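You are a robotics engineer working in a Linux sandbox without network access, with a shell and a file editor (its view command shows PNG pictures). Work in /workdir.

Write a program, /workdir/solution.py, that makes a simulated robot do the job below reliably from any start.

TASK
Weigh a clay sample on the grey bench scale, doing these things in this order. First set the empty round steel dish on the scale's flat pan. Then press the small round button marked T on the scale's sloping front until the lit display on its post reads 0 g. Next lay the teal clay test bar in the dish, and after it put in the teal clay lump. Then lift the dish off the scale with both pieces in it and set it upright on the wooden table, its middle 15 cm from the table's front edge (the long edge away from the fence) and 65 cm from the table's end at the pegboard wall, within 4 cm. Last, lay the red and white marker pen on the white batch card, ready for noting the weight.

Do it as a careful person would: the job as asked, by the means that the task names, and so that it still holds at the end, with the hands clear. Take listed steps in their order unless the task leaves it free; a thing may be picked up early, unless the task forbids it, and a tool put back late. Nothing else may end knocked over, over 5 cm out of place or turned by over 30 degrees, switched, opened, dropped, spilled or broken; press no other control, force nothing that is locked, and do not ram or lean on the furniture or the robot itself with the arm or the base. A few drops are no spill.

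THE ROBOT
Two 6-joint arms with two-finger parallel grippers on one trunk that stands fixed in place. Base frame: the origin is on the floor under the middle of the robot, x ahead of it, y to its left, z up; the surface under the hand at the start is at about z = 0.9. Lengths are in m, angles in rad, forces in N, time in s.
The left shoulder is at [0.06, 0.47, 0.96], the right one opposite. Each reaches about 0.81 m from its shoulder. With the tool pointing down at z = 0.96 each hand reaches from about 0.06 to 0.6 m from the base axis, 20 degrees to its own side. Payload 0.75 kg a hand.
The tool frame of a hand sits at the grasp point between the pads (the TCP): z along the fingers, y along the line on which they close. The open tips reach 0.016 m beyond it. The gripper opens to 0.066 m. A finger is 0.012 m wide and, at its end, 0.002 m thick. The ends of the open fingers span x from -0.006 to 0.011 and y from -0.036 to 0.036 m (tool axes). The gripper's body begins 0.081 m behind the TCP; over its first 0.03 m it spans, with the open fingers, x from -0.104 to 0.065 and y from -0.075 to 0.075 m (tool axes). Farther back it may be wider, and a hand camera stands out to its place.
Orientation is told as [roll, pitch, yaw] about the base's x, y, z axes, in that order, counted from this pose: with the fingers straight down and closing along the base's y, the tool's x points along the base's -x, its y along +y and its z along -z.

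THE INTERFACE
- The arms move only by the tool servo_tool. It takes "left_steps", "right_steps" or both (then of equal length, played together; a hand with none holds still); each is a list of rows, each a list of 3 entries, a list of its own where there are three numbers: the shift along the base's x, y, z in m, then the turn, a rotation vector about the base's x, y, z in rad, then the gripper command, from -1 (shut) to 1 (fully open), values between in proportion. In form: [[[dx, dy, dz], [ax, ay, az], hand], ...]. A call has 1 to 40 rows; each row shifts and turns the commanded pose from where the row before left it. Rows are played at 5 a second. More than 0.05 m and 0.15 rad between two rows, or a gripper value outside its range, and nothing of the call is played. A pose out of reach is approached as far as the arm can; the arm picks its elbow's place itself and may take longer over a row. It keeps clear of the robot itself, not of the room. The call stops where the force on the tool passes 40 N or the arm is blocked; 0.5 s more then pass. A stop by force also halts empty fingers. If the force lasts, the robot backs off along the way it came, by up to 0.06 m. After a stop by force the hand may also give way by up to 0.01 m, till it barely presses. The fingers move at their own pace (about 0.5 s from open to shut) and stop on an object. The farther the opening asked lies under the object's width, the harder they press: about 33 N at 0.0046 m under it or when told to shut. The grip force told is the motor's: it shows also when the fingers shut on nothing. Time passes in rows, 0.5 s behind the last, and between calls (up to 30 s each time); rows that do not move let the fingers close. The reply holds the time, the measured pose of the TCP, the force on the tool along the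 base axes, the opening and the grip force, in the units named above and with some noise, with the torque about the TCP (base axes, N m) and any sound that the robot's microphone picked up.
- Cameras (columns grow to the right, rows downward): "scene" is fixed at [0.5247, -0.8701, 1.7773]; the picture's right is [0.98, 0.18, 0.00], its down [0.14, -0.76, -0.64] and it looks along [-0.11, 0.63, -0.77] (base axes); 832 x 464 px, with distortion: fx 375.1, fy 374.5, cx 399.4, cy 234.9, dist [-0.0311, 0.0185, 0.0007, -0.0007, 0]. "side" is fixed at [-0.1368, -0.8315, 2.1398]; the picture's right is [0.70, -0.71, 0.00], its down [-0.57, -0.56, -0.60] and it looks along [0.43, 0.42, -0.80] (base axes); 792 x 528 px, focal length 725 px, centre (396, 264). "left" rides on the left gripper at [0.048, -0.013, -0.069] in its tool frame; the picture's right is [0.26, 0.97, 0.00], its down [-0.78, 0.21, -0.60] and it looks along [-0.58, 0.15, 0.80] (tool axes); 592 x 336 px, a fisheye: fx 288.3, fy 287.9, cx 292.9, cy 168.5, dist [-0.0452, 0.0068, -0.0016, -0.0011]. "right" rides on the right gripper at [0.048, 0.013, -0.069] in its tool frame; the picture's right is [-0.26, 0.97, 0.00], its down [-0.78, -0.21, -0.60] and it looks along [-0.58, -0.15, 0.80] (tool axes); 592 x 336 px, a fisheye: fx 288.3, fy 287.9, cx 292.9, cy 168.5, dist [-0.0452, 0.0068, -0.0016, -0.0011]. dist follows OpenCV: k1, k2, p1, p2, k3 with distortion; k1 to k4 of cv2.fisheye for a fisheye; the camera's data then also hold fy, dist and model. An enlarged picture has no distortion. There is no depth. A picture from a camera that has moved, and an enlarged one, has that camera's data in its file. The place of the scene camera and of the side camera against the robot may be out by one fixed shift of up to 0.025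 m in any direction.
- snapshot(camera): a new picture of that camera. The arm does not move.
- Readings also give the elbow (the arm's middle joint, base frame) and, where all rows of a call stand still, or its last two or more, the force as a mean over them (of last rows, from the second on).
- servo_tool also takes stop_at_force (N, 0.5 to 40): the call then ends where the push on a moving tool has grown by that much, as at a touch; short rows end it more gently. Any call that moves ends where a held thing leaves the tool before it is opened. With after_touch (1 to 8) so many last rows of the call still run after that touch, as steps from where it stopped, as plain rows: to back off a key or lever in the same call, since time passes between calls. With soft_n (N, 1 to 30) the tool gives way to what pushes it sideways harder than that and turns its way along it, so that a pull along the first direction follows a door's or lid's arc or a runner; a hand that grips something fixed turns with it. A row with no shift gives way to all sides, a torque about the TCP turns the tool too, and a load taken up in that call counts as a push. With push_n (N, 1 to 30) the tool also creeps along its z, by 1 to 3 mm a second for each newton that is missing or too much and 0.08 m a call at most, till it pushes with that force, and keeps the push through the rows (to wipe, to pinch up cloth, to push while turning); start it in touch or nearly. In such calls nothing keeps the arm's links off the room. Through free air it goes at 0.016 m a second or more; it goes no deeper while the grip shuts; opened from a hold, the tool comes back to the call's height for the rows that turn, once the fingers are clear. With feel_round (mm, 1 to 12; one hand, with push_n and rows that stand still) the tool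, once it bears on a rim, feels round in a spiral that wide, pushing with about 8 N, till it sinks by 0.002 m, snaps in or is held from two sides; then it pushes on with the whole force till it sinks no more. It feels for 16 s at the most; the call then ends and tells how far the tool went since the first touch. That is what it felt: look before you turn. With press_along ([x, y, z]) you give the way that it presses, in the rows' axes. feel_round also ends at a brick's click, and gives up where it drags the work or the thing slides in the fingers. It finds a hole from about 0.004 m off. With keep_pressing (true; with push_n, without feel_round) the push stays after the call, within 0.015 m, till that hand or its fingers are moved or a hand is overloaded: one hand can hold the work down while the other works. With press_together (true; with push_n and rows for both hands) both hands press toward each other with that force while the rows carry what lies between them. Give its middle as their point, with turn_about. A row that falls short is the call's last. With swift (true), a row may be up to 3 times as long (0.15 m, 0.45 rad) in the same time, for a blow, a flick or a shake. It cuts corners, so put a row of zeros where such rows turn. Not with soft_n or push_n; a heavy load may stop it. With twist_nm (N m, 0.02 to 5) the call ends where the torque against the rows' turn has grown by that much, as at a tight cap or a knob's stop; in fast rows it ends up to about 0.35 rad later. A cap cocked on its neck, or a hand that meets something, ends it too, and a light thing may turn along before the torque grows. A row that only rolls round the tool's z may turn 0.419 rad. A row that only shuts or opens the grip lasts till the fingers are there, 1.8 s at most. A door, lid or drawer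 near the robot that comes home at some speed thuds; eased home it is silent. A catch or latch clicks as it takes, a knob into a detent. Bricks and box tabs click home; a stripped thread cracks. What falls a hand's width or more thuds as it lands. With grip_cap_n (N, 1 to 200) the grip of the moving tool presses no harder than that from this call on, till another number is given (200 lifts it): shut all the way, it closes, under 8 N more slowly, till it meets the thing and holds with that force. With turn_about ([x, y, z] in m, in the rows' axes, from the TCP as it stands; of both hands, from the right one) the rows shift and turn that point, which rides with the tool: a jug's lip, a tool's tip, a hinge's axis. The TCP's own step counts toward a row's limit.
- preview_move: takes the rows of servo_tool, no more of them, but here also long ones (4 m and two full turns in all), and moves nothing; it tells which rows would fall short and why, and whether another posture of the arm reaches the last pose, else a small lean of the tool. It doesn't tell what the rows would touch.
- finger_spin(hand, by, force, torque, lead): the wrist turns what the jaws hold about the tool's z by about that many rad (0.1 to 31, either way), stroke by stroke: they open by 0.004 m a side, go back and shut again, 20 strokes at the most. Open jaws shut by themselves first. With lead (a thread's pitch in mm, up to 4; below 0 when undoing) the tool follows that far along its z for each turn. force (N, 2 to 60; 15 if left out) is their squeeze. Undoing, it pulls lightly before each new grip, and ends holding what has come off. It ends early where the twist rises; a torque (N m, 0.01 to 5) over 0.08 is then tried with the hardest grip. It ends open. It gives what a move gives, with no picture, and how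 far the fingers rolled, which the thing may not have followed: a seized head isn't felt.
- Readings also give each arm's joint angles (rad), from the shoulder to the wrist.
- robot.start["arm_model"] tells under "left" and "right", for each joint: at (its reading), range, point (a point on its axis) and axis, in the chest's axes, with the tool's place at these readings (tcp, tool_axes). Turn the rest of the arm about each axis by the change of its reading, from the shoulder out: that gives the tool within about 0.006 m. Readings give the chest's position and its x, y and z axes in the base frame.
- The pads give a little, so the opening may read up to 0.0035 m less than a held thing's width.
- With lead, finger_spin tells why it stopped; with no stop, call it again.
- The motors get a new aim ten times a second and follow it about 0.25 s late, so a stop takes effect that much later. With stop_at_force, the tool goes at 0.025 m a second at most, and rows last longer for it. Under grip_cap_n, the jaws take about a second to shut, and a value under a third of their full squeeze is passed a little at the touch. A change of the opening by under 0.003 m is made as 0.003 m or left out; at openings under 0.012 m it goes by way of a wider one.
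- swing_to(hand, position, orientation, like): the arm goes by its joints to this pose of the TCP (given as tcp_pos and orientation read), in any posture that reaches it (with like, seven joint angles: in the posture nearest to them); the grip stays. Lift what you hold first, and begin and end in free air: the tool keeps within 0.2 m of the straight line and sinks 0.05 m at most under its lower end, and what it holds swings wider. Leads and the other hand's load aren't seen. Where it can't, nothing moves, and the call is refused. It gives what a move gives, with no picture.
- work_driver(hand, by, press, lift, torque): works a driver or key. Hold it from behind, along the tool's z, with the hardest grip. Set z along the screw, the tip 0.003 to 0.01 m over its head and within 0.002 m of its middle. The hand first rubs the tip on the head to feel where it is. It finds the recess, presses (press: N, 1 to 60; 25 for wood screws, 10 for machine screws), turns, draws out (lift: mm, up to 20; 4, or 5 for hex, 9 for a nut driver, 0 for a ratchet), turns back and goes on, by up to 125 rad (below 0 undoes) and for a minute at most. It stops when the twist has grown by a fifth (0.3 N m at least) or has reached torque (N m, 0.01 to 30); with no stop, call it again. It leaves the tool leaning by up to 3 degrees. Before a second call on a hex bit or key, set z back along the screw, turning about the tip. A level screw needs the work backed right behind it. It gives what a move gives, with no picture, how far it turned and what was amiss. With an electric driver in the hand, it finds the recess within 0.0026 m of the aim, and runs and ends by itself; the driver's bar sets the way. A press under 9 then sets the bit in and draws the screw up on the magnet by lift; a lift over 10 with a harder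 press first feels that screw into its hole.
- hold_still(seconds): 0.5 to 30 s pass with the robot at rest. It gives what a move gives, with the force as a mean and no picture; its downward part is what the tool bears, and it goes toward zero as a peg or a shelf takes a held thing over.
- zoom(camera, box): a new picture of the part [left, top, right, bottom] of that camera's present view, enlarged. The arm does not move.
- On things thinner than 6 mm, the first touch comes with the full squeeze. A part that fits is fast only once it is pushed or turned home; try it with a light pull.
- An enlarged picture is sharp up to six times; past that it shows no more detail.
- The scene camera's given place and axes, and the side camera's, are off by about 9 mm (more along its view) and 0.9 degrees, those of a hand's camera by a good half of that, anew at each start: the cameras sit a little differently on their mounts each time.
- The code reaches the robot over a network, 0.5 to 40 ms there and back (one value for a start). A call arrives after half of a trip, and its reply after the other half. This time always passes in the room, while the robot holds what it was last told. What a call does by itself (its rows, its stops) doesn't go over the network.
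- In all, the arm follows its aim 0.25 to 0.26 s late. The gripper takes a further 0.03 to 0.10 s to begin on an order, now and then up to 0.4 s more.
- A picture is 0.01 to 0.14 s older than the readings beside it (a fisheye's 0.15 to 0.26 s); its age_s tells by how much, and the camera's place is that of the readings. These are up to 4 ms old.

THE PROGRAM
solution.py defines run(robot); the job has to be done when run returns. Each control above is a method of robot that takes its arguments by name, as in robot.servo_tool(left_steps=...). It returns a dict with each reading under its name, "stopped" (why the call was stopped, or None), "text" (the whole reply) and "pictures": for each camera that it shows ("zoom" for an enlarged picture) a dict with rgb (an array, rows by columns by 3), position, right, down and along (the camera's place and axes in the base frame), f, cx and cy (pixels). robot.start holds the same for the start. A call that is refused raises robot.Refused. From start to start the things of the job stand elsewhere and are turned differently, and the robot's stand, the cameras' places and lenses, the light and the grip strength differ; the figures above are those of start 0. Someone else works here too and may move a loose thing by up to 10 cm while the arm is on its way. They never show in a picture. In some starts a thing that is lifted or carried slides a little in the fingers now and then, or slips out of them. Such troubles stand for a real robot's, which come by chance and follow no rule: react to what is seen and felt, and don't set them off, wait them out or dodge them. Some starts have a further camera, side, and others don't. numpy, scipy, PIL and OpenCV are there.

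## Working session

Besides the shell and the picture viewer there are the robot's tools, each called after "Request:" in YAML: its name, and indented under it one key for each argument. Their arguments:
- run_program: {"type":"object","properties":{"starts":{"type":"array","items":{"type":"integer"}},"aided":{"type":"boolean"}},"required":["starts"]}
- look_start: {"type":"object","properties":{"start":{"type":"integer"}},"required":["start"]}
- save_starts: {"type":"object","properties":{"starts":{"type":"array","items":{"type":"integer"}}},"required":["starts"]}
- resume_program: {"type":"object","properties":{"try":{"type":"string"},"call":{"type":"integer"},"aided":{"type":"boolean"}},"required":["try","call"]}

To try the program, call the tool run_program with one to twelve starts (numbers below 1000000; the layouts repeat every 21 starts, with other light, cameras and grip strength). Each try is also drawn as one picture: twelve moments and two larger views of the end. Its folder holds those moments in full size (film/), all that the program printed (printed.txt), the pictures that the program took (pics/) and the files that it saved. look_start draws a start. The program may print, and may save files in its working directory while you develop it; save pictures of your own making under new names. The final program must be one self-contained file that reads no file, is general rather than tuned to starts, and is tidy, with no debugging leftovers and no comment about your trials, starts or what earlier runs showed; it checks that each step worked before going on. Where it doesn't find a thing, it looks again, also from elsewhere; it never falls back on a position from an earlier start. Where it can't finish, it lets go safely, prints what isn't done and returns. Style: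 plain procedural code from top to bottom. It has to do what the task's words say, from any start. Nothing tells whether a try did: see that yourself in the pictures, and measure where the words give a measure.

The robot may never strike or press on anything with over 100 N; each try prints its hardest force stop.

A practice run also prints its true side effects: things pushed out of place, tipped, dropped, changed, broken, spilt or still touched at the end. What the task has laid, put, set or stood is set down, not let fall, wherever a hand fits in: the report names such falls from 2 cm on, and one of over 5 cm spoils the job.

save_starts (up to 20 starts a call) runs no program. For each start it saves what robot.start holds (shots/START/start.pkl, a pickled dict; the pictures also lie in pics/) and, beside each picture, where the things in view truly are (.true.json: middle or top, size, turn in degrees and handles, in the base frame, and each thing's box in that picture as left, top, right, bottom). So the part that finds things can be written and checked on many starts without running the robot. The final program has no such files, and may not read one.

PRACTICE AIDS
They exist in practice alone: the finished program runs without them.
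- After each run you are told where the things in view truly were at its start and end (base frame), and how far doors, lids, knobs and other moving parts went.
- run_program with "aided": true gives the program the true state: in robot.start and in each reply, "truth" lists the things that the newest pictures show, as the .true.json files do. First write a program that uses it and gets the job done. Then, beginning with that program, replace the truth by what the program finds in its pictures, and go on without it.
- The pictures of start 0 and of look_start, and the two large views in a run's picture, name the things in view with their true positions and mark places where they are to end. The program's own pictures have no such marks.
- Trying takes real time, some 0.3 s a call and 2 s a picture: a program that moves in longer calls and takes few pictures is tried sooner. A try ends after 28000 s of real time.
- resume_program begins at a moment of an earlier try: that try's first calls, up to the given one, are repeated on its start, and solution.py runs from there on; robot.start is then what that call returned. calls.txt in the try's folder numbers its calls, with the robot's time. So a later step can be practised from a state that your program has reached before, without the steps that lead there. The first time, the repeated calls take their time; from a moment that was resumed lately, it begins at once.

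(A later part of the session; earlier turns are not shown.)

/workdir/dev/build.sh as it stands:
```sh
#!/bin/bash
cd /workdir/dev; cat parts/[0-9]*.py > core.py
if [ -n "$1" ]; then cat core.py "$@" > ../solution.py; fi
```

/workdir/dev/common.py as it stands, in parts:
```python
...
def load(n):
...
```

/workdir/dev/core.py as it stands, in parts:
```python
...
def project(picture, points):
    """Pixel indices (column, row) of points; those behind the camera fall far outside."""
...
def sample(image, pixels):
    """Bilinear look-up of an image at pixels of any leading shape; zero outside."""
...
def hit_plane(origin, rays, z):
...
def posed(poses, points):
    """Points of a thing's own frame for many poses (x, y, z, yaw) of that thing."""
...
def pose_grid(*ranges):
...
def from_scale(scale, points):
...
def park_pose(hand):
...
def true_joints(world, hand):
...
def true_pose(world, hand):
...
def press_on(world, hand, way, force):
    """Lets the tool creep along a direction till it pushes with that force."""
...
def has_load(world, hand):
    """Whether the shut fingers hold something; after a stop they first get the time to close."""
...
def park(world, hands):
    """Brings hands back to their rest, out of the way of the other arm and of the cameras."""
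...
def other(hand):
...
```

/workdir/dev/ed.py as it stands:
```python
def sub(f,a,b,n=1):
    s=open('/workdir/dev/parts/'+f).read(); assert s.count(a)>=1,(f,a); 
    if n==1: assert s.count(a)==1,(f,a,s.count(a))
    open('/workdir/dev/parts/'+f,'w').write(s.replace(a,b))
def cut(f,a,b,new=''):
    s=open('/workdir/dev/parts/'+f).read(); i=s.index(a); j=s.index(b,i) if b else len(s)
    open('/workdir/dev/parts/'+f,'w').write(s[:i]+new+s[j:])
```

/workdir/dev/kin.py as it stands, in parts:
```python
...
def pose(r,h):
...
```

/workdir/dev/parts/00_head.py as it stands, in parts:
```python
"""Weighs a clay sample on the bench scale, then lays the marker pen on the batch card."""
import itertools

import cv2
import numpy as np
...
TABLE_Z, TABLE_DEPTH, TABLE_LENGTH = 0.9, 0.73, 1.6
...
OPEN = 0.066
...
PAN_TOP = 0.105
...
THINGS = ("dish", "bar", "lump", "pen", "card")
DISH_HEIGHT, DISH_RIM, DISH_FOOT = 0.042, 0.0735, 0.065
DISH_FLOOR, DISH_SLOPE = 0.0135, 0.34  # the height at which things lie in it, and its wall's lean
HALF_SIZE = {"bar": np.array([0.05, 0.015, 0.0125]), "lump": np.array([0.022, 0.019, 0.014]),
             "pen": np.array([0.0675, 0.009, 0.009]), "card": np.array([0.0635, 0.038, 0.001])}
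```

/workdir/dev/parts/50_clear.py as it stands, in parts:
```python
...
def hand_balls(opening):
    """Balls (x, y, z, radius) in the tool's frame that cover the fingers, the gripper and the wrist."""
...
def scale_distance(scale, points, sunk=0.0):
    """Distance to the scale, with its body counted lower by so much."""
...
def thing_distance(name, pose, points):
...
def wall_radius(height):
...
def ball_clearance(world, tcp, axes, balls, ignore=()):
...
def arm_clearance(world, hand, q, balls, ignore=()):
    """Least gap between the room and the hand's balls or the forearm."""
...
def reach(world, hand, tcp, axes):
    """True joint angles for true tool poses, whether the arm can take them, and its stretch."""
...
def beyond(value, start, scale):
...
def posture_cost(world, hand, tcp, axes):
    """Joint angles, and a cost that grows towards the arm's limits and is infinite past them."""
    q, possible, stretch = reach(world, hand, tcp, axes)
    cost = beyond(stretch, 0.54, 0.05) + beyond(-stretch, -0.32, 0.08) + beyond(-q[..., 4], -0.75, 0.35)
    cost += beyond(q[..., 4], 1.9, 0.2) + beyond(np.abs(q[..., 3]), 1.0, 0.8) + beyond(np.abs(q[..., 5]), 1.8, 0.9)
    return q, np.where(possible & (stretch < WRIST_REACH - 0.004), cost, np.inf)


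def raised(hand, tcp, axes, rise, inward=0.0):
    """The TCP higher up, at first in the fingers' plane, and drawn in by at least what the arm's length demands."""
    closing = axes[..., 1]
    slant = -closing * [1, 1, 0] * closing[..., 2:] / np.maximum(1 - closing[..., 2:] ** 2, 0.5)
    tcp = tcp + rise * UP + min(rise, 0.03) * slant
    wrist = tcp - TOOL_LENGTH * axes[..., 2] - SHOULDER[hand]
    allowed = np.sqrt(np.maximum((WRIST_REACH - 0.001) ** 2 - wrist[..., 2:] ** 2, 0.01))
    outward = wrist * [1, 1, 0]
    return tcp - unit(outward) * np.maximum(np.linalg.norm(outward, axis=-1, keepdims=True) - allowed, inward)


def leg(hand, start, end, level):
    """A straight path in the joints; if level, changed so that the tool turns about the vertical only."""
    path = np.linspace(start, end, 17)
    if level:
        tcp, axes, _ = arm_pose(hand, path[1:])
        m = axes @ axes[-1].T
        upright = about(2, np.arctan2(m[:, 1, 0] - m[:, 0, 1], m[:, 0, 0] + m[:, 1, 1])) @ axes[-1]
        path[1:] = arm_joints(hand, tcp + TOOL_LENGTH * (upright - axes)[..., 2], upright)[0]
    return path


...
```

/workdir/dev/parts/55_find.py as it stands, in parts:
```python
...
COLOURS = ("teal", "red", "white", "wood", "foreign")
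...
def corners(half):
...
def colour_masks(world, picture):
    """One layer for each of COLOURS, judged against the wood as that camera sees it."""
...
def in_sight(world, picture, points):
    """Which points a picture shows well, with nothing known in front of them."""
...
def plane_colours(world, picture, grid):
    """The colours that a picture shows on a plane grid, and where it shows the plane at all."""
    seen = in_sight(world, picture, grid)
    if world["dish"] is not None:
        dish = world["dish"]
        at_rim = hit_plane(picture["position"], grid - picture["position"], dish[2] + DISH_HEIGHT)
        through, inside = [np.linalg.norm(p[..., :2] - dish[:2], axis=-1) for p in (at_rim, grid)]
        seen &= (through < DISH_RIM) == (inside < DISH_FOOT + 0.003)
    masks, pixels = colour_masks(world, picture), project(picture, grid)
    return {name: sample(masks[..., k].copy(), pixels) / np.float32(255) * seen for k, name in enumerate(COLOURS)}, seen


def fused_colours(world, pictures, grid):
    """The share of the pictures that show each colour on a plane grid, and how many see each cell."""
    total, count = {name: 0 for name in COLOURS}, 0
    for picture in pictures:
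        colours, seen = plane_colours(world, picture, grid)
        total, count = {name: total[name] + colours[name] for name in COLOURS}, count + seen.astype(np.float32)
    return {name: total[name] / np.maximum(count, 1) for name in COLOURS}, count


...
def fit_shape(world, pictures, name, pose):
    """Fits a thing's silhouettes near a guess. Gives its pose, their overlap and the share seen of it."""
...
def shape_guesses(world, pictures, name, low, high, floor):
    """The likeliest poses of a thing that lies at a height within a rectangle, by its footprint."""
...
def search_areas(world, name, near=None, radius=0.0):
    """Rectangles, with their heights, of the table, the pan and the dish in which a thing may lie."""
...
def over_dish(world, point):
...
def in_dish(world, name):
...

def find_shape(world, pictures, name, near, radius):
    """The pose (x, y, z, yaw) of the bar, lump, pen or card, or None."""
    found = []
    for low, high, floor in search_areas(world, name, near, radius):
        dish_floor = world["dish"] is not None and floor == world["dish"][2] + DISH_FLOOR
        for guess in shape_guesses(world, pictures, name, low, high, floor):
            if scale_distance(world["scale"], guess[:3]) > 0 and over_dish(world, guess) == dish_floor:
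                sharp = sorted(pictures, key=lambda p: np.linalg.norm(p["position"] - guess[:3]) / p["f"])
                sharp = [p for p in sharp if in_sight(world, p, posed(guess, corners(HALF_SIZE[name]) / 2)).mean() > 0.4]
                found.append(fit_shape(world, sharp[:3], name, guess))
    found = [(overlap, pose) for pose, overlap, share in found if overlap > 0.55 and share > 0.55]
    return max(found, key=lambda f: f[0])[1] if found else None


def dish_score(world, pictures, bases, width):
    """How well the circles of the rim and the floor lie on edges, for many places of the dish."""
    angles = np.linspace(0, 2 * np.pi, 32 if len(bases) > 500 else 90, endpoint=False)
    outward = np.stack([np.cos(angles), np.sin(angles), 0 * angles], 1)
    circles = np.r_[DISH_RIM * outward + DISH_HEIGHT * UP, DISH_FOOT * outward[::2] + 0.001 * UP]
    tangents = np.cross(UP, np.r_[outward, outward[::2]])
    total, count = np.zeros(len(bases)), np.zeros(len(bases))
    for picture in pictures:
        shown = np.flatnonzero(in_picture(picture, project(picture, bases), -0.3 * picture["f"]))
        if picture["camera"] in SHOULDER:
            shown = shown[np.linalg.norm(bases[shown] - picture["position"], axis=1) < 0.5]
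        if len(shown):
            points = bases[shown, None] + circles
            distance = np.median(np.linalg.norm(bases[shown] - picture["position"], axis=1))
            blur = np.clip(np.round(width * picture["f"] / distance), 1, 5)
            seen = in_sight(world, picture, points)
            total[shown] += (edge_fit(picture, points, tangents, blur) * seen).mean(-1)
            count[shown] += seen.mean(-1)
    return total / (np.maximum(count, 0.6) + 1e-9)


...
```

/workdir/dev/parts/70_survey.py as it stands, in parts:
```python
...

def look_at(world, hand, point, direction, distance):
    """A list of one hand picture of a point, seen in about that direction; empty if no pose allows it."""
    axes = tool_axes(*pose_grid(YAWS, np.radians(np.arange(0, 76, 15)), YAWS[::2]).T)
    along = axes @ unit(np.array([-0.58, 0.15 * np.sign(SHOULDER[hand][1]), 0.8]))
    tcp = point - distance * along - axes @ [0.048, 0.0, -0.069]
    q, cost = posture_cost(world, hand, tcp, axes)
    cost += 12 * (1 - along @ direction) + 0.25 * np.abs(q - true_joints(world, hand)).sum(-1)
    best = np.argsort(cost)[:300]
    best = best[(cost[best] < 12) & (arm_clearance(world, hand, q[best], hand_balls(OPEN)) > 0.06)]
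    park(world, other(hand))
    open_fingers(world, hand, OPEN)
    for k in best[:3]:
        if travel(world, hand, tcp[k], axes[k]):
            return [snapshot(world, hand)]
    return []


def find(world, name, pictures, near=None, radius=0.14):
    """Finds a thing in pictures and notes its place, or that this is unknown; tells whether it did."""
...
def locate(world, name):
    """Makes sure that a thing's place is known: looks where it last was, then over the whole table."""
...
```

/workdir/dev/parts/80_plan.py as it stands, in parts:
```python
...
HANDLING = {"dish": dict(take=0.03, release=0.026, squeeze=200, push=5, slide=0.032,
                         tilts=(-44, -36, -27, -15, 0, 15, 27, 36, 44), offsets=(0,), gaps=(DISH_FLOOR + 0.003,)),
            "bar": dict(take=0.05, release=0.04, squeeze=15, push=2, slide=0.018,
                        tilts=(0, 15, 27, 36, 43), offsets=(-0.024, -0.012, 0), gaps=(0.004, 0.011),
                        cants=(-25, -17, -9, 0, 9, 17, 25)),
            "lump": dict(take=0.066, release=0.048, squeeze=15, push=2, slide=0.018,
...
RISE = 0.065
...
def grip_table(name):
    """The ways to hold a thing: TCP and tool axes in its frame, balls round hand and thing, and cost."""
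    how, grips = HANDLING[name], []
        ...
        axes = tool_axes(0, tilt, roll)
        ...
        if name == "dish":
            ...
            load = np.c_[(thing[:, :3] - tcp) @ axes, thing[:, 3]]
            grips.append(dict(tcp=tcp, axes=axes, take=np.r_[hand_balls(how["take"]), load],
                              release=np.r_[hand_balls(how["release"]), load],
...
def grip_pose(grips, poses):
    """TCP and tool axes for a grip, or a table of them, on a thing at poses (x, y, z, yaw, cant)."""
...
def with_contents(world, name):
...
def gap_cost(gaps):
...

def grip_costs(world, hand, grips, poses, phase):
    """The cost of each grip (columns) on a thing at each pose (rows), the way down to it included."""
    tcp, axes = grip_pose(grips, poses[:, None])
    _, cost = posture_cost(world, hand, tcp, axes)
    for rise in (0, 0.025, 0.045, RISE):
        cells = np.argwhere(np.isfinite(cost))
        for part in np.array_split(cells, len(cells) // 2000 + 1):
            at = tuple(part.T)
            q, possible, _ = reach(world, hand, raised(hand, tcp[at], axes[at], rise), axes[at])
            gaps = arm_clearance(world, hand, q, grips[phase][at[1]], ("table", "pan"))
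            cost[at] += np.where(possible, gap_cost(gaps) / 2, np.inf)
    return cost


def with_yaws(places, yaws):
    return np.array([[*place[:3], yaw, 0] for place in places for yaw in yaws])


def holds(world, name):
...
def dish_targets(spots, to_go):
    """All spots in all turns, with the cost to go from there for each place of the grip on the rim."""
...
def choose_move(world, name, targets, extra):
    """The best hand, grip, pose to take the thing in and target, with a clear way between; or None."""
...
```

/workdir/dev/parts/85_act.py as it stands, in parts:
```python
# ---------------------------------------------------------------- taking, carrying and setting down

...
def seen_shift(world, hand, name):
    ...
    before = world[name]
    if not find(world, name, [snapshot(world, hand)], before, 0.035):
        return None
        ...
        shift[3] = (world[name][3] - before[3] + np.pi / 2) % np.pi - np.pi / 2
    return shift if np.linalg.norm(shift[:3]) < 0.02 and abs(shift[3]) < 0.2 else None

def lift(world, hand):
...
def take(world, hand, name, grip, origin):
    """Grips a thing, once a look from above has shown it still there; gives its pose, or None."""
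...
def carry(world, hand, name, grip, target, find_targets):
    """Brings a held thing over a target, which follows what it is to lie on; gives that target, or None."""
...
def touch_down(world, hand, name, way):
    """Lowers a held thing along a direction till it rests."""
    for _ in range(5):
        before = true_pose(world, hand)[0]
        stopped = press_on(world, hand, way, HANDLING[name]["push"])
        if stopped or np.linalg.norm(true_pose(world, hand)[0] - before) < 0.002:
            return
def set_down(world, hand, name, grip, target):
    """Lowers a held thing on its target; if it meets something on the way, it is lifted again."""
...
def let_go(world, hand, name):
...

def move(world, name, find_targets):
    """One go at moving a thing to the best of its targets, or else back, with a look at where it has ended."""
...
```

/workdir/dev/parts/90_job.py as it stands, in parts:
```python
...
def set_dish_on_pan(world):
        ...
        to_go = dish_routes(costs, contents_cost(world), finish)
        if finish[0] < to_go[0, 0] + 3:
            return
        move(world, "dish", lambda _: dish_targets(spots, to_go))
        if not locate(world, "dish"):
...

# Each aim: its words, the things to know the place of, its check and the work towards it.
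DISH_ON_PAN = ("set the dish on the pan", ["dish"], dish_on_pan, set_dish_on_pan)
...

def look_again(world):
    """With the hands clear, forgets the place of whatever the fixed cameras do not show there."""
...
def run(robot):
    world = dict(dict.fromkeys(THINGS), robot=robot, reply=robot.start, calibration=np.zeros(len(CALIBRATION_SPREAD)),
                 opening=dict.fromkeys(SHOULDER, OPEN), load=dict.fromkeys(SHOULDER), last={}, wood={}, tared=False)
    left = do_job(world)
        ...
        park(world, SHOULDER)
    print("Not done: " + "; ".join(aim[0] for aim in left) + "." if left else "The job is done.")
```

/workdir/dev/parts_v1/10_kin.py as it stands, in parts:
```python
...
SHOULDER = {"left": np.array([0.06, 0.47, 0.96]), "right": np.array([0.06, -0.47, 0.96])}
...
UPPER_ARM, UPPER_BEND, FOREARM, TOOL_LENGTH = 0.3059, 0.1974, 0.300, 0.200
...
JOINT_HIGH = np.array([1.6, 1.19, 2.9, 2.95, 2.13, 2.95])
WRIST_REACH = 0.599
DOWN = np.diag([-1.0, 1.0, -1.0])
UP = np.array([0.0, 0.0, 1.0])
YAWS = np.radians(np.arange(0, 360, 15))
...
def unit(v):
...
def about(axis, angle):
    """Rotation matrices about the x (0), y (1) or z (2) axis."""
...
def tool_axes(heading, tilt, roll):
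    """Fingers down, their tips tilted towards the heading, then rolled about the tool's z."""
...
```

```bash
cd /workdir/dev; export OMP_NUM_THREADS=1 OPENBLAS_NUM_THREADS=1; cp -r parts parts_v2; python - <<'E'
from ed import *
sub('10_kin.py','WRIST_REACH = 0.599','WRIST_REACH = 0.599\nEASY_REACH = 0.572  # on a straighter arm, the joints\' friction reads as a large force')
cut('50_clear.py','def raised(','def leg(','''def raised(hand, tcp, axes, rise, inward=0.0):
    """The TCP higher up, at first in the fingers' plane, and drawn in so far that the arm does not straighten."""
    closing = axes[..., 1]
    slant = -closing * [1, 1, 0] * closing[..., 2:] / np.maximum(1 - closing[..., 2:] ** 2, 0.5)
    shift = rise * UP + min(rise, 0.03) * slant
    wrist = tcp - TOOL_LENGTH * axes[..., 2] - SHOULDER[hand]
    limit = np.maximum(np.linalg.norm(wrist, axis=-1, keepdims=True) - 0.4 * max(rise - 0.025, 0), EASY_REACH)
    allowed = np.sqrt(np.maximum(limit ** 2 - (wrist + shift)[..., 2:] ** 2, 0.01))
    outward = (wrist + shift) * [1, 1, 0]
    return tcp + shift - unit(outward) * np.maximum(np.linalg.norm(outward, axis=-1, keepdims=True) - allowed, inward)


''')
sub('50_clear.py','''    cost = beyond(stretch, 0.54, 0.05) + beyond(-stretch, -0.32, 0.08) + beyond(-q[..., 4], -0.75, 0.35)
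    cost += beyond(q[..., 4], 1.9, 0.2) + beyond(np.abs(q[..., 3]), 1.0, 0.8) + beyond(np.abs(q[..., 5]), 1.8, 0.9)
''','''    cost = beyond(stretch, 0.54, 0.05) + beyond(stretch, EASY_REACH, 0.01) + beyond(-stretch, -0.32, 0.08)
    cost += beyond(-q[..., 4], -0.75, 0.35) + beyond(q[..., 4], 1.9, 0.2)
    cost += beyond(np.abs(q[..., 3]), 1.0, 0.8) + beyond(np.abs(q[..., 5]), 1.8, 0.9)
''')
cut('80_plan.py','def grip_costs(','def with_yaws','''def grip_costs(world, hand, grips, poses, phase):
    """The cost of each grip (columns) on a thing at each pose (rows), the way down to it included."""
    tcp, axes = grip_pose(grips, poses[:, None])
    _, cost = posture_cost(world, hand, tcp, axes)
    sideways = ((raised(hand, tcp, axes, 0.02) - tcp) * axes[..., 1]).sum(-1)
    cost += beyond(np.abs(sideways), 0.003, 0.003)
    floors = np.where(poses[:, 2:3] > TABLE_Z + PAN_TOP / 2, "pan", "table")
    for rise, floor in itertools.product((0, 0.025, 0.045, RISE), ("pan", "table")):
        cells = np.argwhere(np.isfinite(cost) & (floors == floor))
        for part in np.array_split(cells, len(cells) // 2000 + 1):
            at = tuple(part.T)
            q, possible, _ = reach(world, hand, raised(hand, tcp[at], axes[at], rise), axes[at])
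            gaps = arm_clearance(world, hand, q, grips[phase][at[1]], [floor])
            cost[at] += np.where(possible, gap_cost(gaps) / 2, np.inf)
    return cost


''')
sub('80_plan.py','take=np.r_[hand_balls(how["take"]), load],','take=np.r_[hand_balls(how["take"]), load - [0, 0, 0, 0.008]],')
cut('70_survey.py','def look_at(','    best = np.argsort','''def look_at(world, hand, point, direction, distance):
    """A list of one hand picture of a point, seen in about that direction; empty if no pose allows it."""
    side = np.sign(SHOULDER[hand][1])
    heading, tilt, roll, farther = pose_grid(YAWS, np.radians(np.arange(0, 76, 15)), YAWS[::2], (1, 1.3, 1.6)).T
    axes = tool_axes(heading, tilt, roll)
    sight = axes @ unit(np.array([-0.46, 0.12 * side, 0.89]))
    tcp = point - distance * farther[:, None] * sight - axes @ [0.048, -0.013 * side, -0.069]
    q, cost = posture_cost(world, hand, tcp, axes)
    cost += 16 * (1 - sight @ direction) + 4 * (farther - 1) + 0.25 * np.abs(q - true_joints(world, hand)).sum(-1)
''')
sub('70_survey.py','''    best = np.argsort(cost)[:300]
    best = best[(cost[best] < 12) &''','''    best = np.argsort(cost)[:600]
    best = best[np.isfinite(cost[best]) &''')
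cut('55_find.py','    seen = in_sight(world, picture, grid)\n','def fused_colours','''    eye, pixels, seen = picture["position"], project(picture, grid), in_sight(world, picture, grid)
    colours = {name: sample(colour_masks(world, picture)[..., k].copy(), pixels) / np.float32(255)
               for k, name in enumerate(COLOURS)}
    if world["dish"] is not None:
        dish = world["dish"]
        at_rim, here, at_floor = [np.linalg.norm(hit_plane(eye, grid - eye, z)[..., :2] - dish[:2], axis=-1)
                                  for z in (dish[2] + DISH_HEIGHT, grid[0, 0, 2], dish[2] + DISH_FLOOR)]
        maybe_mirrored = (at_rim < DISH_RIM) & (at_floor > wall_radius(DISH_FLOOR)) & (colours["teal"] > 0)
        seen &= ((at_rim < DISH_RIM) == (here < DISH_FOOT + 0.003)) & ~maybe_mirrored
    return {name: colours[name] * seen for name in COLOURS}, seen


''')
cut('55_find.py','def find_shape(','def dish_score','''def has_room(world, name, pose):
    """Whether a thing can lie at a pose: on the dish's floor, or else clear of the dish and the scale."""
    dish = world["dish"]
    if dish is not None and np.isclose(pose[2] - HALF_SIZE[name][2], dish[2] + DISH_FLOOR):
        return over_dish(world, pose)
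    under_dish = dish is not None and thing_distance(name, pose, np.r_[dish[:2], pose[2]]) < DISH_FOOT - 0.012
    return scale_distance(world["scale"], pose[:3]) > 0 and not under_dish


def find_shape(world, pictures, name, near, radius):
    """The pose (x, y, z, yaw) of the bar, lump, pen or card, or None."""
    found = []
    for low, high, floor in search_areas(world, name, near, radius):
        for guess in shape_guesses(world, pictures, name, low, high, floor):
            if has_room(world, name, guess):
                sharp = sorted(pictures, key=lambda p: np.linalg.norm(p["position"] - guess[:3]) / p["f"])
                sharp = [p for p in sharp if in_sight(world, p, posed(guess, corners(HALF_SIZE[name]) / 2)).mean() > 0.4]
                found.append(fit_shape(world, sharp[:3], name, guess))
    found = [(overlap, pose) for pose, overlap, share in found if min(overlap, share) > 0.55 and has_room(world, name, pose)]
    return max(found, key=lambda f: f[0])[1] if found else None


''')
sub('85_act.py','before, 0.035):','before, 0.003):')
sub('85_act.py','np.linalg.norm(shift[:3]) < 0.02 and','np.linalg.norm(shift[:3]) < 0.012 and')
sub('85_act.py','''    for _ in range(5):
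        before = true_pose(world, hand)[0]
        stopped = press_on(world, hand, way, HANDLING[name]["push"])
        if stopped or np.linalg''','''    for _ in range(6):
        before = true_pose(world, hand)[0]
        press_on(world, hand, way, HANDLING[name]["push"])
        if not has_load(world, hand) or np.linalg''')
cut('85_act.py','def move(','# ------','''def check_round(world, hand, point):
    """Looks down at a point, and finds the things again that should lie round it."""
    pictures = look_at(world, hand, point, -UP, 0.24)
    for name in THINGS:
        if name in world["last"] and np.linalg.norm(world["last"][name][:2] - point[:2]) < 0.06:
            find(world, name, pictures, world["last"][name], 0.04)


def move(world, name, find_targets):
    """One go at moving a thing to the best of its targets, or else back, with a look at where it has ended."""
    plan = choose_move(world, name, *find_targets(world))
    if plan is None:
        world[name] = None
        world["fallen"].discard(name)
        return
    hand, grip, origin, target = plan
    park(world, other(hand))
    origin = take(world, hand, name, grip, origin)
    if origin is None:
        return
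    cargo = {thing: (world[thing][:3] - origin[:3]) @ about(2, origin[3]) for thing in with_contents(world, name)}
    world.update(dict.fromkeys(cargo))
    world["load"][hand] = grip["release"]
    lift(world, hand)
    for place, find_places in ((target, find_targets), (origin, None)):
        place = carry(world, hand, name, grip, place, find_places)
        if not has_load(world, hand) or (place is not None and set_down(world, hand, name, grip, place)):
            break
    else:
        touch_down(world, hand, name, -UP)
    tcp, axes = true_pose(world, hand)
    for thing, place in cargo.items():
        world["last"][thing] = tcp + axes @ grip["axes"].T @ (place - grip["tcp"])
    world["fallen"].discard(name)
    if not has_load(world, hand):
        print(f"The {name} has slipped out of the fingers.")
        world["fallen"].add(name)
    let_go(world, hand, name)
    if ball_clearance(world, tcp, axes, hand_balls(OPEN)) < 0.04:
        lift(world, hand)
    check_round(world, hand, np.minimum(world["last"][name], [np.inf, np.inf, TABLE_Z + PAN_TOP]))


''')
sub('90_job.py','''        if finish[0] < to_go[0, 0] + 3:''','''        if finish[0] < to_go[0, 0] + 3 and "dish" not in world["fallen"]:''')
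sub('90_job.py','last={}, wood={}, tared=False)','last={}, wood={}, fallen=set(), tared=False)')
cut('90_job.py','# Each aim','def look_again','''def lump_in_dish(world):
    return in_dish(world, "lump")


def is_tared(world):
    return world["tared"]


def aim(words, thing, needs, is_met, work, goes=6):
    """A step of the job: the thing that it moves, the things whose places it needs, its check and its work."""
    return dict(words=words, thing=thing, needs=needs, is_met=is_met, work=work, goes=goes)


DISH_ON_PAN = aim("set the dish on the pan", "dish", ["dish"], dish_on_pan, set_dish_on_pan)
ZERO = aim("set the display to 0 g", None, [], is_tared, tare, goes=1)
BAR = aim("lay the bar in the dish", "bar", ["dish", "bar"], bar_in_dish, partial(move, "bar", bar_targets))
LUMP = aim("put the lump in the dish", "lump", ["dish", "lump"], lump_in_dish, partial(move, "lump", lump_targets))
DISH_AT_GOAL = aim("set the dish on the table", "dish", ["dish"], dish_at_goal, partial(move, "dish", goal_targets), goes=8)
PEN = aim("lay the pen on the card", "pen", ["pen", "card"], pen_on_card, partial(move, "pen", pen_targets))
WEIGHING, CLEARING = [DISH_ON_PAN, ZERO, BAR, LUMP], [BAR, LUMP, DISH_AT_GOAL, PEN]


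def work_through(world, aims):
    """Works on the first aim that is not met, till all are; gives the aims from the one that it had to give up."""
    goes = [0] * len(aims)
    while True:
        for k, step in enumerate(aims):
            if not all(locate(world, name) for name in step["needs"]):
                return aims[k:]
            if step["thing"] in world["fallen"] or not step["is_met"](world):
                break
        else:
            return []
        if goes[k] == step["goes"]:
            return aims[k:]
        goes[k] += 1
        step["work"](world)


''')
sub('90_job.py','aim[0] for aim in left','step["words"] for step in left')
sub('90_job.py','move(world, "dish", lambda _: dish_targets(spots, to_go))','move("dish", lambda _: dish_targets(spots, to_go), world)')
sub('85_act.py','def move(world, name, find_targets):','def move(name, find_targets, world):')
sub('00_head.py','import itertools\n','import itertools\nfrom functools import partial\n')
E
./build.sh; cat t42.py
```

```text
from common import *
import core as C, sys, time
from multiprocessing import Pool
LAY=pickle.load(open('layouts.pkl','rb'))
def desc(w,name,m):
    if m is None: return name+' NONE'
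    hand,grip,o,t=m
    st=[C.reach(w,hand,*C.grip_pose(grip,p))[2] for p in (o,t)]
    tilt=np.degrees(np.arccos(-grip['axes'][2,2]))
    where=''
    if name=='dish': where='pan%s'%np.round(C.to_scale(w['scale'],t[:3])[:2]*100).astype(int) if t[2]>0.95 else 'G%.0f'%(1e3*np.linalg.norm(t[:3]-C.goal_place(w))) if np.linalg.norm(t[:3]-C.goal_place(w))<0.02 else 'tab%s'%np.round(C.to_scale(w['scale'],t[:3])[:2]*100).astype(int)
    if name in('bar','lump'): where='h%.0f'%(1e3*(t[2]-w['dish'][2]-C.DISH_FLOOR-C.HALF_SIZE[name][2]))+(' z%.0f x%.0f'%(1e3*grip['tcp'][2],1e3*grip['tcp'][0]) if name=='bar' else '')
    if o[4]: name+='(cant%.0f)'%np.degrees(o[4])
    if name[:3]=='pen': where='off%.0f a%.0f'%(1e3*np.linalg.norm(t[:2]-w['card'][:2]),np.degrees(np.arcsin(abs(np.sin(t[3]-w['card'][3])))))
    return '%s %s t%.0f %.0f/%.0f %s '%(name,hand[0].upper(),tilt,st[0]*1e3,st[1]*1e3,where)
def apply(w,name,m):
    hand,grip,o,t=m
    if name=='dish':
        for k in('bar','lump'):
            if C.in_dish(w,k): w[k]=np.r_[t[:3]+C.about(2,t[3]-o[3])@(w[k][:3]-o[:3]),w[k][3]+t[3]-o[3]]
        w['dish']=t[:3].copy()
    else: w[name]=t[:4].copy()
def one(n):
    w=dict(LAY[n],calibration=np.zeros(36)); w['lump']=w['lump'].copy(); w['lump'][2]=0.914; out=[]; t0=time.time()
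    def step(name,tg):
        m=C.choose_move(w,name,*tg); out.append(desc(w,name,m))
        if m: apply(w,name,m)
        return m
    for _ in range(3):
        spots,costs=C.dish_spots(w); finish=C.pan_cost(w,spots,costs); togo=C.dish_routes(costs,C.contents_cost(w),finish)
        if finish[0]<togo[0,0]+3: break
        if not step('dish',C.dish_targets(spots,togo)): break
    step('bar',C.bar_targets(w)); step('lump',C.lump_targets(w))
    for _ in range(3):
        if np.linalg.norm(w['dish']-C.goal_place(w))<0.02: break
        if not step('dish',C.goal_targets(w)): break
    step('pen',C.pen_targets(w))
    print(n,'%.0fs'%(time.time()-t0),' | '.join(out),flush=True)
if __name__=='__main__':
    with Pool(2) as p: p.map(one,[int(a) for a in sys.argv[1:]] or range(21),1)
```

```bash
cd /workdir/dev; export OMP_NUM_THREADS=1 OPENBLAS_NUM_THREADS=1; python - <<'E'
from ed import *
sub('85_act.py','''        world["last"][thing] = tcp + axes @ grip["axes"].T @ (place - grip["tcp"])
''','''        x, y, z = tcp + axes @ grip["axes"].T @ (place - grip["tcp"])
        world["last"][thing] = np.array([x, y, min(z, TABLE_Z + PAN_TOP)])
''')
sub('85_act.py','''    if ball_clearance(world, tcp, axes, hand_balls(OPEN)) < 0.04:
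        lift(world, hand)
    check_round(world, hand, np.minimum(world["last"][name], [np.inf, np.inf, TABLE_Z + PAN_TOP]))
''','''    lift(world, hand)
    check_round(world, hand, world["last"][name])
''')
E
./build.sh; time python t42.py | sort -n
```

```text
0 58s dish R t40 570/377 pan[0 0]  | bar R t15 542/545 h0 z9 x1  | lump R t0 368/519 h0  | dish R t19 521/544 G0  | pen R t27 444/574 off0 a60 
1 23s dish L t47 462/571 pan[-4  2]  | bar R t36 396/566 h0 z9 x-0  | lump R t27 297/553 h0  | dish L t47 571/349 G0  | pen R t43 398/569 off18 a15 
2 70s dish L t19 509/408 tab[-20  27]  | dish R t19 528/480 pan[-2 -2]  | bar(cant-9) R t0 534/565 h0 z8 x-3  | lump R t0 351/548 h0  | dish R t40 448/566 G0  | pen R t43 513/566 off0 a15 
3 27s dish L t33 493/572 pan[-4  5]  | bar R t27 499/561 h0 z9 x-12  | lump R t27 441/556 h0  | dish L t33 574/327 G0  | pen R t36 280/575 off0 a15 
4 17s dish L t24 570/417 tab[-31   9]  | dish R t33 447/559 pan[-4 -8]  | bar(cant17) R t43 504/581 h0 z9 x-1  | lump R t43 417/581 h14  | dish R t33 571/497 tab[-31  15]  | dish L t19 418/367 G0  | pen R t43 398/576 off18 a15 
5 24s dish L t19 552/372 tab[-23  27]  | dish R t19 541/521 pan[-2 -2]  | bar R t27 503/567 h0 z9 x-12  | lump R t27 503/565 h0  | dish R t24 524/577 G0  | pen R t43 469/573 off10 a75 
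6 11s dish L t40 439/570 pan[-4  2]  | bar R t43 394/562 h0 z9 x-1  | lump R t36 343/564 h7  | dish L t40 567/327 G0  | pen R t43 312/574 off0 a75 
7 11s dish L t47 547/578 pan[-4 -2]  | bar R t43 493/579 h0 z12 x-32  | lump R t43 441/573 h14  | dish L t47 578/353 G0  | pen R t36 396/572 off18 a45 
8 19s dish L t24 411/572 pan[-4  2]  | bar R t36 477/566 h0 z6 x-17  | lump R t27 520/551 h0  | dish L t24 572/329 G0  | pen R t36 526/564 off0 a15 
9 17s dish L t24 476/573 pan[-4  2]  | bar R t36 530/558 h0 z9 x-0  | lump R t27 432/568 h0  | dish L t24 573/320 G0  | pen R t15 422/554 off0 a0 
10 11s dish L t33 526/567 pan[-4  0]  | bar R t43 443/575 h0 z9 x-1  | lump R t43 388/577 h14  | dish L t33 567/327 G0  | pen R t43 494/561 off0 a60 
11 17s dish L t47 501/573 pan[-4  5]  | bar(cant17) R t43 389/567 h0 z9 x-1  | lump R t27 272/567 h0  | dish L t47 573/330 G0  | pen(cant-17) R t43 574/576 off27 a60 
12 10s dish L t19 400/570 pan[-4 -5]  | bar R t43 302/566 h0 z5 x-5  | lump R t27 495/565 h0  | dish L t19 570/305 G0  | pen(cant6) R t43 340/580 off10 a90 
13 10s dish L t33 505/574 pan[-4 -2]  | bar R t43 425/567 h0 z9 x-1  | lump R t36 550/566 h7  | dish L t40 556/341 G0  | pen R t43 412/573 off18 a45 
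14 29s dish L t19 540/522 tab[-34   0]  | dish R t19 342/548 pan[-4 -8]  | bar(cant-9) R t43 583/561 h0 z9 x-1  | lump R t27 551/565 h7  | dish R t40 558/566 G0  | pen R t43 574/571 off0 a30 
15 16s dish L t19 317/540 pan[-2 -5]  | bar R t36 411/562 h0 z9 x-0  | lump R t27 355/558 h0  | dish L t19 540/321 G0  | pen R t27 346/567 off0 a0 
16 10s dish L t47 571/579 pan[-4  0]  | bar R t43 452/580 h0 z16 x-16  | lump R t43 320/576 h14  | dish L t47 579/325 G0  | pen R t43 470/579 off18 a0 
17 17s dish L t33 568/306 tab[-26  24]  | dish R t33 573/521 pan[-4 -8]  | bar R t43 547/564 h0 z9 x-1  | lump R t27 491/568 h7  | dish R t40 561/560 tab[-26  24]  | dish L t19 440/443 G0  | pen(cant-17) R t43 575/577 off10 a60 
18 11s dish L t40 529/574 pan[-4 -2]  | bar R t43 469/573 h0 z9 x-1  | lump R t43 526/565 h14  | dish L t40 574/341 G0  | pen R t43 366/566 off0 a75 
19 26s dish L t47 450/573 pan[-4  8]  | bar R t43 379/567 h0 z9 x-1  | lump R t27 372/567 h0  | dish L t47 573/341 G0  | pen R t36 329/562 off0 a15 
20 61s dish L t47 574/477 tab[-11  27]  | dish R t19 528/500 pan[ 0 -3]  | bar R t15 532/560 h0 z9 x1  | lump R t15 367/550 h0  | dish R t33 546/564 G0  | pen R t27 397/571 off0 a30 
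real	4m26.157s
user	7m15.456s
sys	0m54.119s
```

```bash
cd /workdir/dev; export OMP_NUM_THREADS=1 OPENBLAS_NUM_THREADS=1; cat > t55.py <<'E'
from common import *
import core as C, time
LAY=pickle.load(open('layouts.pkl','rb'))
C.park=lambda *a:None; C.open_fingers=lambda *a:None
res={}
def travel(w,h,tcp,ax): res['p']=(tcp,ax,h); return True
C.travel=travel; C.snapshot=lambda w,h:1
C.true_joints=lambda w,h:C.reach(w,h,*C.park_pose(h))[0]
for n in range(21):
    w=dict(LAY[n],calibration=np.zeros(36)); w['dish']=C.from_scale(w['scale'],[-0.04,0,C.PAN_TOP]); out=[]
    t0=time.time()
    for h in ('left','right'):
      for pt,d,dist in ((C.from_scale(w['scale'],C.DISPLAY),np.array([1,0,0.]),0.22),(w['dish'],-C.UP,0.24),(w['card'][:3],-C.UP,0.24)):
        if h=='left' and pt[1]<-0.28: continue
        if C.look_at(w,h,pt,d,dist):
            tcp,ax,_=res['p']; eye=tcp+ax@[0.048,0,-0.069]; s=pt-eye
            out.append('%s d%.2f a%.0f st%.0f'%(h[0],np.linalg.norm(s),np.degrees(np.arccos(C.unit(s)@d)),1e3*C.reach(w,h,tcp,ax)[2]))
        else: out.append(h[0]+' NONE')
    print(n,'%.1f'%(time.time()-t0),' | '.join(out))
E
python t55.py
```

```text
0 0.1 l d0.35 a42 st573 | l d0.31 a49 st560 | r d0.22 a12 st518 | r d0.24 a11 st527 | r d0.24 a21 st526
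1 0.1 l d0.28 a29 st579 | l d0.24 a35 st554 | r d0.22 a6 st552 | r d0.24 a21 st528 | r d0.24 a34 st557
2 0.1 l d0.35 a42 st555 | l d0.31 a46 st567 | r d0.22 a12 st547 | r d0.24 a11 st539 | r d0.24 a21 st530
3 0.1 l d0.28 a29 st566 | l d0.24 a35 st536 | r d0.22 a6 st533 | r d0.24 a11 st566 | r d0.24 a21 st548
4 0.1 l d0.35 a28 st573 | l d0.24 a35 st579 | r d0.35 a16 st539 | r d0.24 a35 st535 | r d0.24 a35 st534
5 0.1 l d0.35 a28 st584 | l d0.31 a46 st566 | r d0.22 a6 st561 | r d0.24 a21 st522 | r d0.24 a34 st563
6 0.1 l d0.35 a14 st559 | l d0.24 a35 st544 | r d0.22 a15 st558 | r d0.24 a21 st554 | r d0.24 a34 st562
7 0.1 l d0.35 a14 st541 | l d0.24 a35 st555 | r d0.28 a15 st574 | r d0.24 a35 st547 | r d0.24 a21 st577
8 0.1 l d0.28 a15 st573 | l d0.24 a34 st563 | r d0.22 a6 st556 | r d0.24 a21 st522 | r d0.24 a21 st515
9 0.1 l d0.28 a15 st574 | l d0.24 a34 st563 | r d0.22 a6 st556 | r d0.24 a21 st522 | r d0.24 a11 st545
10 0.1 l d0.28 a15 st561 | l d0.24 a21 st578 | r d0.28 a15 st550 | r d0.24 a21 st567 | r d0.24 a21 st547
11 0.1 l d0.35 a28 st552 | l d0.24 a35 st574 | r d0.22 a6 st556 | r d0.24 a21 st536 | r d0.24 a35 st549
12 0.1 l d0.22 a15 st554 | l d0.24 a21 st539 | l NONE | r d0.28 a15 st548 | r d0.24 a21 st568 | r d0.24 a35 st550
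13 0.1 l d0.28 a15 st555 | l d0.24 a21 st570 | l NONE | r d0.28 a15 st543 | r d0.24 a21 st559 | r d0.24 a34 st567
14 0.1 l d0.35 a28 st582 | l d0.31 a46 st562 | r d0.28 a15 st545 | r d0.24 a21 st563 | r d0.24 a21 st536
15 0.1 l d0.22 a6 st543 | l d0.24 a21 st522 | l NONE | r d0.22 a15 st569 | r d0.24 a21 st540 | r d0.24 a21 st535
16 0.1 l d0.35 a14 st559 | l d0.24 a35 st536 | r d0.28 a15 st555 | r d0.24 a21 st572 | r d0.24 a34 st572
17 0.1 l d0.35 a14 st576 | l d0.24 a35 st554 | r d0.28 a15 st552 | r d0.24 a21 st569 | r d0.24 a35 st533
18 0.1 l d0.28 a15 st569 | l d0.24 a34 st565 | r d0.28 a15 st558 | r d0.24 a21 st577 | r d0.24 a21 st564
19 0.1 l d0.35 a28 st562 | l d0.24 a35 st572 | r d0.22 a6 st546 | r d0.24 a21 st529 | r d0.24 a18 st552
20 0.1 l NONE | l d0.31 a49 st575 | r d0.22 a12 st558 | r d0.24 a11 st546 | r d0.24 a21 st526
```

```bash
cd /workdir/dev; ./build.sh rec.py
```

```text
(no output)
```

Request:
run_program:
  starts: [0,4,7,8,14,17,20,11]
  aided: true

```text
start 0: the program ran to its end; ended at 1174 s after 272 calls; force stops 0; side effects: none; picture: runs/020_start0/film.png
truly, at the start (base frame, m): steel parts dish middle [0.535, 0.077, 0.921], turned -141.0 degrees; bench scale pan top [0.479, -0.26, 1.005], turned -90.0 degrees; bench scale tare button middle [0.315, -0.32, 0.964], slid to -0.0 (shut 0.0, open 0.002); clay test bar middle [0.602, -0.519, 0.912], turned 53.0 degrees; clay lump middle [0.362, -0.608, 0.909], turned -121.0 degrees; marker pen middle [0.551, -0.62, 0.909], turned 166.0 degrees; batch card middle [0.693, -0.532, 0.901], turned 83.0 degrees; bench scale middle [0.459, -0.26, 1.11], turned -90.0 degrees
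truly, at the end (base frame, m): steel parts dish middle [0.535, 0.077, 0.921], turned -141.0 degrees; bench scale pan top [0.479, -0.26, 1.005], turned -90.0 degrees; bench scale tare button middle [0.315, -0.32, 0.964], slid to -0.0 (shut 0.0, open 0.002); clay test bar middle [0.602, -0.519, 0.912], turned 53.0 degrees; clay lump middle [0.362, -0.608, 0.909], turned -121.0 degrees; side table top [0.635, -0.12, 0.9], turned -90.0 degrees; marker pen middle [0.551, -0.62, 0.909], turned 166.0 degrees; batch card middle [0.693, -0.532, 0.901], turned 83.0 degrees; bench scale middle [0.459, -0.26, 1.11], turned -90.0 degrees
truly, parts that move: bench scale tare button slides from 0 (shut) to 2 (open) mm: -0 at the start, -0 to -0 on the way, -0 at the end
Not done: set the dish on the pan; set the display to 0 g; lay the bar in the dish; put the lump in the dish; set the dish on the table; lay the pen on the card.

start 4: the program ran to its end; ended at 409 s after 200 calls; force stops 0; side effects: none; picture: runs/020_start4/film.png
truly, at the start (base frame, m): steel parts dish middle [0.734, 0.309, 0.921], turned 155.0 degrees; bench scale pan top [0.671, -0.06, 1.005], turned -90.0 degrees; bench scale tare button middle [0.507, -0.12, 0.964], slid to -0.0 (shut 0.0, open 0.002); clay test bar middle [0.668, -0.298, 0.912], turned 164.0 degrees; clay lump middle [0.525, -0.34, 0.909], turned 64.0 degrees; side table top [0.635, 0.08, 0.9], turned -90.0 degrees; marker pen middle [0.59, -0.515, 0.909], turned 19.0 degrees; batch card middle [0.806, -0.381, 0.901], turned 27.0 degrees; bench scale middle [0.651, -0.06, 1.11], turned -90.0 degrees
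truly, at the end (base frame, m): steel parts dish middle [0.635, -0.135, 1.026], turned 110.0 degrees; bench scale pan top [0.671, -0.06, 1.005], turned -90.0 degrees; bench scale tare button middle [0.507, -0.12, 0.964], slid to -0.0 (shut 0.0, open 0.002); clay test bar middle [0.665, -0.301, 0.912], turned 165.0 degrees; clay lump middle [0.525, -0.34, 0.909], turned 64.0 degrees; side table top [0.635, 0.08, 0.9], turned -90.0 degrees; marker pen middle [0.59, -0.515, 0.909], turned 19.0 degrees; batch card middle [0.806, -0.381, 0.901], turned 27.0 degrees
truly, parts that move: bench scale tare button slides from 0 (shut) to 2 (open) mm: -0 at the start, -0 to 2 on the way, -0 at the end
The bar has slipped out of the fingers.
Not done: lay the bar in the dish; put the lump in the dish; set the dish on the table; lay the pen on the card.

start 7: the program ran to its end; ended at 338 s after 159 calls; force stops 0; side effects: none; picture: runs/020_start7/film.png
truly, at the start (base frame, m): steel parts dish middle [0.744, 0.254, 0.921], turned -81.0 degrees; bench scale pan top [0.614, -0.01, 1.005], turned -90.0 degrees; bench scale tare button middle [0.45, -0.07, 0.964], slid to -0.0 (shut 0.0, open 0.002); clay test bar middle [0.585, -0.237, 0.912], turned -107.0 degrees; clay lump middle [0.487, -0.372, 0.909], turned 180.0 degrees; marker pen middle [0.587, -0.465, 0.909], turned 1.0 degrees; batch card middle [0.771, -0.359, 0.901], turned 140.0 degrees; bench scale middle [0.594, -0.01, 1.11], turned -90.0 degrees
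truly, at the end (base frame, m): steel parts dish middle [0.591, -0.014, 1.026], turned -80.0 degrees; bench scale pan top [0.614, -0.01, 1.005], turned -90.0 degrees; bench scale tare button middle [0.45, -0.07, 0.964], slid to -0.0 (shut 0.0, open 0.002); clay test bar middle [0.59, -0.018, 1.031], turned -161.0 degrees; clay lump middle [0.487, -0.372, 0.909], turned 180.0 degrees; marker pen middle [0.587, -0.465, 0.909], turned 1.0 degrees; batch card middle [0.771, -0.359, 0.901], turned 140.0 degrees
truly, parts that move: bench scale tare button slides from 0 (shut) to 2 (open) mm: -0 at the start, -0 to 2 on the way, -0 at the end
Not done: put the lump in the dish; set the dish on the table; lay the pen on the card.

start 8: the program ran to its end; ended at 468 s after 221 calls; force stops 0; side effects: none; picture: runs/020_start8/film.png
truly, at the start (base frame, m): steel parts dish middle [0.546, 0.269, 0.921], turned -113.0 degrees; bench scale pan top [0.51, -0.066, 1.005], turned -90.0 degrees; bench scale tare button middle [0.346, -0.126, 0.964], slid to -0.0 (shut 0.0, open 0.002); clay test bar middle [0.52, -0.296, 0.912], turned -90.0 degrees; clay lump middle [0.458, -0.293, 0.909], turned -26.0 degrees; marker pen middle [0.559, -0.429, 0.909], turned -87.0 degrees; batch card middle [0.676, -0.337, 0.901], turned 73.0 degrees; bench scale middle [0.49, -0.066, 1.11], turned -90.0 degrees
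truly, at the end (base frame, m): steel parts dish middle [0.372, 0.342, 0.921], turned -67.0 degrees; bench scale pan top [0.51, -0.066, 1.005], turned -90.0 degrees; bench scale tare button middle [0.346, -0.126, 0.964], slid to -0.0 (shut 0.0, open 0.002); clay test bar middle [0.358, 0.342, 0.926], turned -80.0 degrees; clay lump middle [0.398, 0.336, 0.923], turned -20.0 degrees; side table top [0.585, 0.18, 0.9], turned -90.0 degrees; marker pen middle [0.673, -0.338, 0.912], turned -123.0 degrees; batch card middle [0.67, -0.334, 0.901], turned 73.0 degrees
truly, parts that move: bench scale tare button slides from 0 (shut) to 2 (open) mm: -0 at the start, -0 to 2 on the way, -0 at the end
The job is done.

start 14: the program ran to its end; ended at 439 s after 182 calls; force stops 0; side effects: none; picture: runs/020_start14/film.png
truly, at the start (base frame, m): steel parts dish middle [0.665, 0.23, 0.921], turned 179.0 degrees; bench scale pan top [0.646, -0.11, 1.005], turned -90.0 degrees; bench scale tare button middle [0.482, -0.17, 0.964], slid to -0.0 (shut 0.0, open 0.002); clay test bar middle [0.626, -0.345, 0.912], turned 103.0 degrees; clay lump middle [0.517, -0.46, 0.909], turned 41.0 degrees; marker pen middle [0.63, -0.524, 0.909], turned -85.0 degrees; batch card middle [0.721, -0.463, 0.901], turned 109.0 degrees; bench scale middle [0.626, -0.11, 1.11], turned -90.0 degrees
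truly, at the end (base frame, m): steel parts dish middle [0.613, -0.186, 1.026], turned 94.0 degrees; bench scale pan top [0.646, -0.11, 1.005], turned -90.0 degrees; bench scale tare button middle [0.482, -0.17, 0.964], slid to -0.0 (shut 0.0, open 0.002); clay test bar middle [0.626, -0.345, 0.912], turned 103.0 degrees; clay lump middle [0.517, -0.46, 0.909], turned 41.0 degrees; marker pen middle [0.63, -0.524, 0.909], turned -85.0 degrees; batch card middle [0.721, -0.463, 0.901], turned 109.0 degrees
truly, parts that move: bench scale tare button slides from 0 (shut) to 2 (open) mm: -0 at the start, -0 to 2 on the way, -0 at the end
Not done: lay the bar in the dish; put the lump in the dish; set the dish on the table; lay the pen on the card.

start 17: the program ran to its end; ended at 401 s after 184 calls; force stops 0; side effects: none; picture: runs/020_start17/film.png
truly, at the start (base frame, m): steel parts dish middle [0.755, 0.325, 0.921], turned -173.0 degrees; bench scale pan top [0.621, -0.06, 1.005], turned -90.0 degrees; bench scale tare button middle [0.457, -0.12, 0.964], slid to -0.0 (shut 0.0, open 0.002); clay test bar middle [0.581, -0.398, 0.912], turned -79.0 degrees; clay lump middle [0.543, -0.275, 0.909], turned -104.0 degrees; marker pen middle [0.7, -0.5, 0.909], turned -110.0 degrees; batch card middle [0.805, -0.32, 0.901], turned 128.0 degrees; bench scale middle [0.601, -0.06, 1.11], turned -90.0 degrees
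truly, at the end (base frame, m): steel parts dish middle [0.581, -0.128, 1.026], turned 109.0 degrees; bench scale pan top [0.621, -0.06, 1.005], turned -90.0 degrees; bench scale tare button middle [0.457, -0.12, 0.964], slid to -0.0 (shut 0.0, open 0.002); clay test bar middle [0.581, -0.398, 0.912], turned -79.0 degrees; clay lump middle [0.543, -0.275, 0.909], turned -104.0 degrees; side table top [0.635, 0.08, 0.9], turned -90.0 degrees; marker pen middle [0.7, -0.5, 0.909], turned -110.0 degrees; batch card middle [0.805, -0.32, 0.901], turned 128.0 degrees
truly, parts that move: bench scale tare button slides from 0 (shut) to 2 (open) mm: -0 at the start, -0 to 2 on the way, -0 at the end
Not done: lay the bar in the dish; put the lump in the dish; set the dish on the table; lay the pen on the card.

start 20: the program ran to its end; ended at 557 s after 263 calls; force stops 0; side effects: none; picture: runs/020_start20/film.png
truly, at the start (base frame, m): steel parts dish middle [0.682, 0.055, 0.921], turned -85.0 degrees; bench scale pan top [0.56, -0.275, 1.005], turned -90.0 degrees; bench scale tare button middle [0.396, -0.335, 0.964], slid to -0.0 (shut 0.0, open 0.002); clay test bar middle [0.557, -0.575, 0.912], turned 76.0 degrees; clay lump middle [0.427, -0.569, 0.909], turned 4.0 degrees; side table top [0.635, -0.02, 0.9], turned -90.0 degrees; marker pen middle [0.484, -0.692, 0.909], turned 154.0 degrees; batch card middle [0.68, -0.651, 0.901], turned -138.0 degrees; bench scale middle [0.54, -0.275, 1.11], turned -90.0 degrees
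truly, at the end (base frame, m): steel parts dish middle [0.431, 0.15, 0.921], turned -154.0 degrees; bench scale pan top [0.56, -0.275, 1.005], turned -90.0 degrees; bench scale tare button middle [0.396, -0.335, 0.964], slid to -0.0 (shut 0.0, open 0.002); clay test bar middle [0.438, 0.139, 0.926], turned 11.0 degrees; clay lump middle [0.415, 0.18, 0.923], turned 91.0 degrees; side table top [0.635, -0.02, 0.9], turned -90.0 degrees; marker pen middle [0.692, -0.638, 0.911], turned 176.0 degrees; batch card middle [0.671, -0.647, 0.901], turned -139.0 degrees; bench scale middle [0.54, -0.275, 1.11], turned -90.0 degrees
truly, parts that move: bench scale tare button slides from 0 (shut) to 2 (open) mm: -0 at the start, -0 to 2 on the way, -0 at the end
The job is done.

start 11: the program ran to its end; ended at 566 s after 274 calls; force stops 0; side effects: none; picture: runs/020_start11/film.png
truly, at the start (base frame, m): steel parts dish middle [0.64, 0.155, 0.921], turned 30.0 degrees; bench scale pan top [0.56, -0.124, 1.005], turned -90.0 degrees; bench scale tare button middle [0.396, -0.184, 0.964], slid to -0.0 (shut 0.0, open 0.002); clay test bar middle [0.561, -0.367, 0.912], turned 158.0 degrees; clay lump middle [0.333, -0.329, 0.909], turned 32.0 degrees; marker pen middle [0.69, -0.429, 0.909], turned -101.0 degrees; batch card middle [0.819, -0.416, 0.901], turned 122.0 degrees; bench scale middle [0.54, -0.124, 1.11], turned -90.0 degrees
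truly, at the end (base frame, m): steel parts dish middle [0.422, 0.235, 0.921], turned 38.0 degrees; bench scale pan top [0.56, -0.124, 1.005], turned -90.0 degrees; bench scale tare button middle [0.396, -0.184, 0.964], slid to -0.0 (shut 0.0, open 0.002); clay test bar middle [0.409, 0.234, 0.926], turned -99.0 degrees; clay lump middle [0.455, 0.242, 0.923], turned 20.0 degrees; side table top [0.635, 0.08, 0.9], turned -90.0 degrees; marker pen middle [0.804, -0.408, 0.912], turned -179.0 degrees; batch card middle [0.823, -0.416, 0.901], turned 122.0 degrees
truly, parts that move: bench scale tare button slides from 0 (shut) to 2 (open) mm: -0 at the start, -0 to 2 on the way, -0 at the end
The lump has slipped out of the fingers.
The lump has slipped out of the fingers.
The job is done.
```

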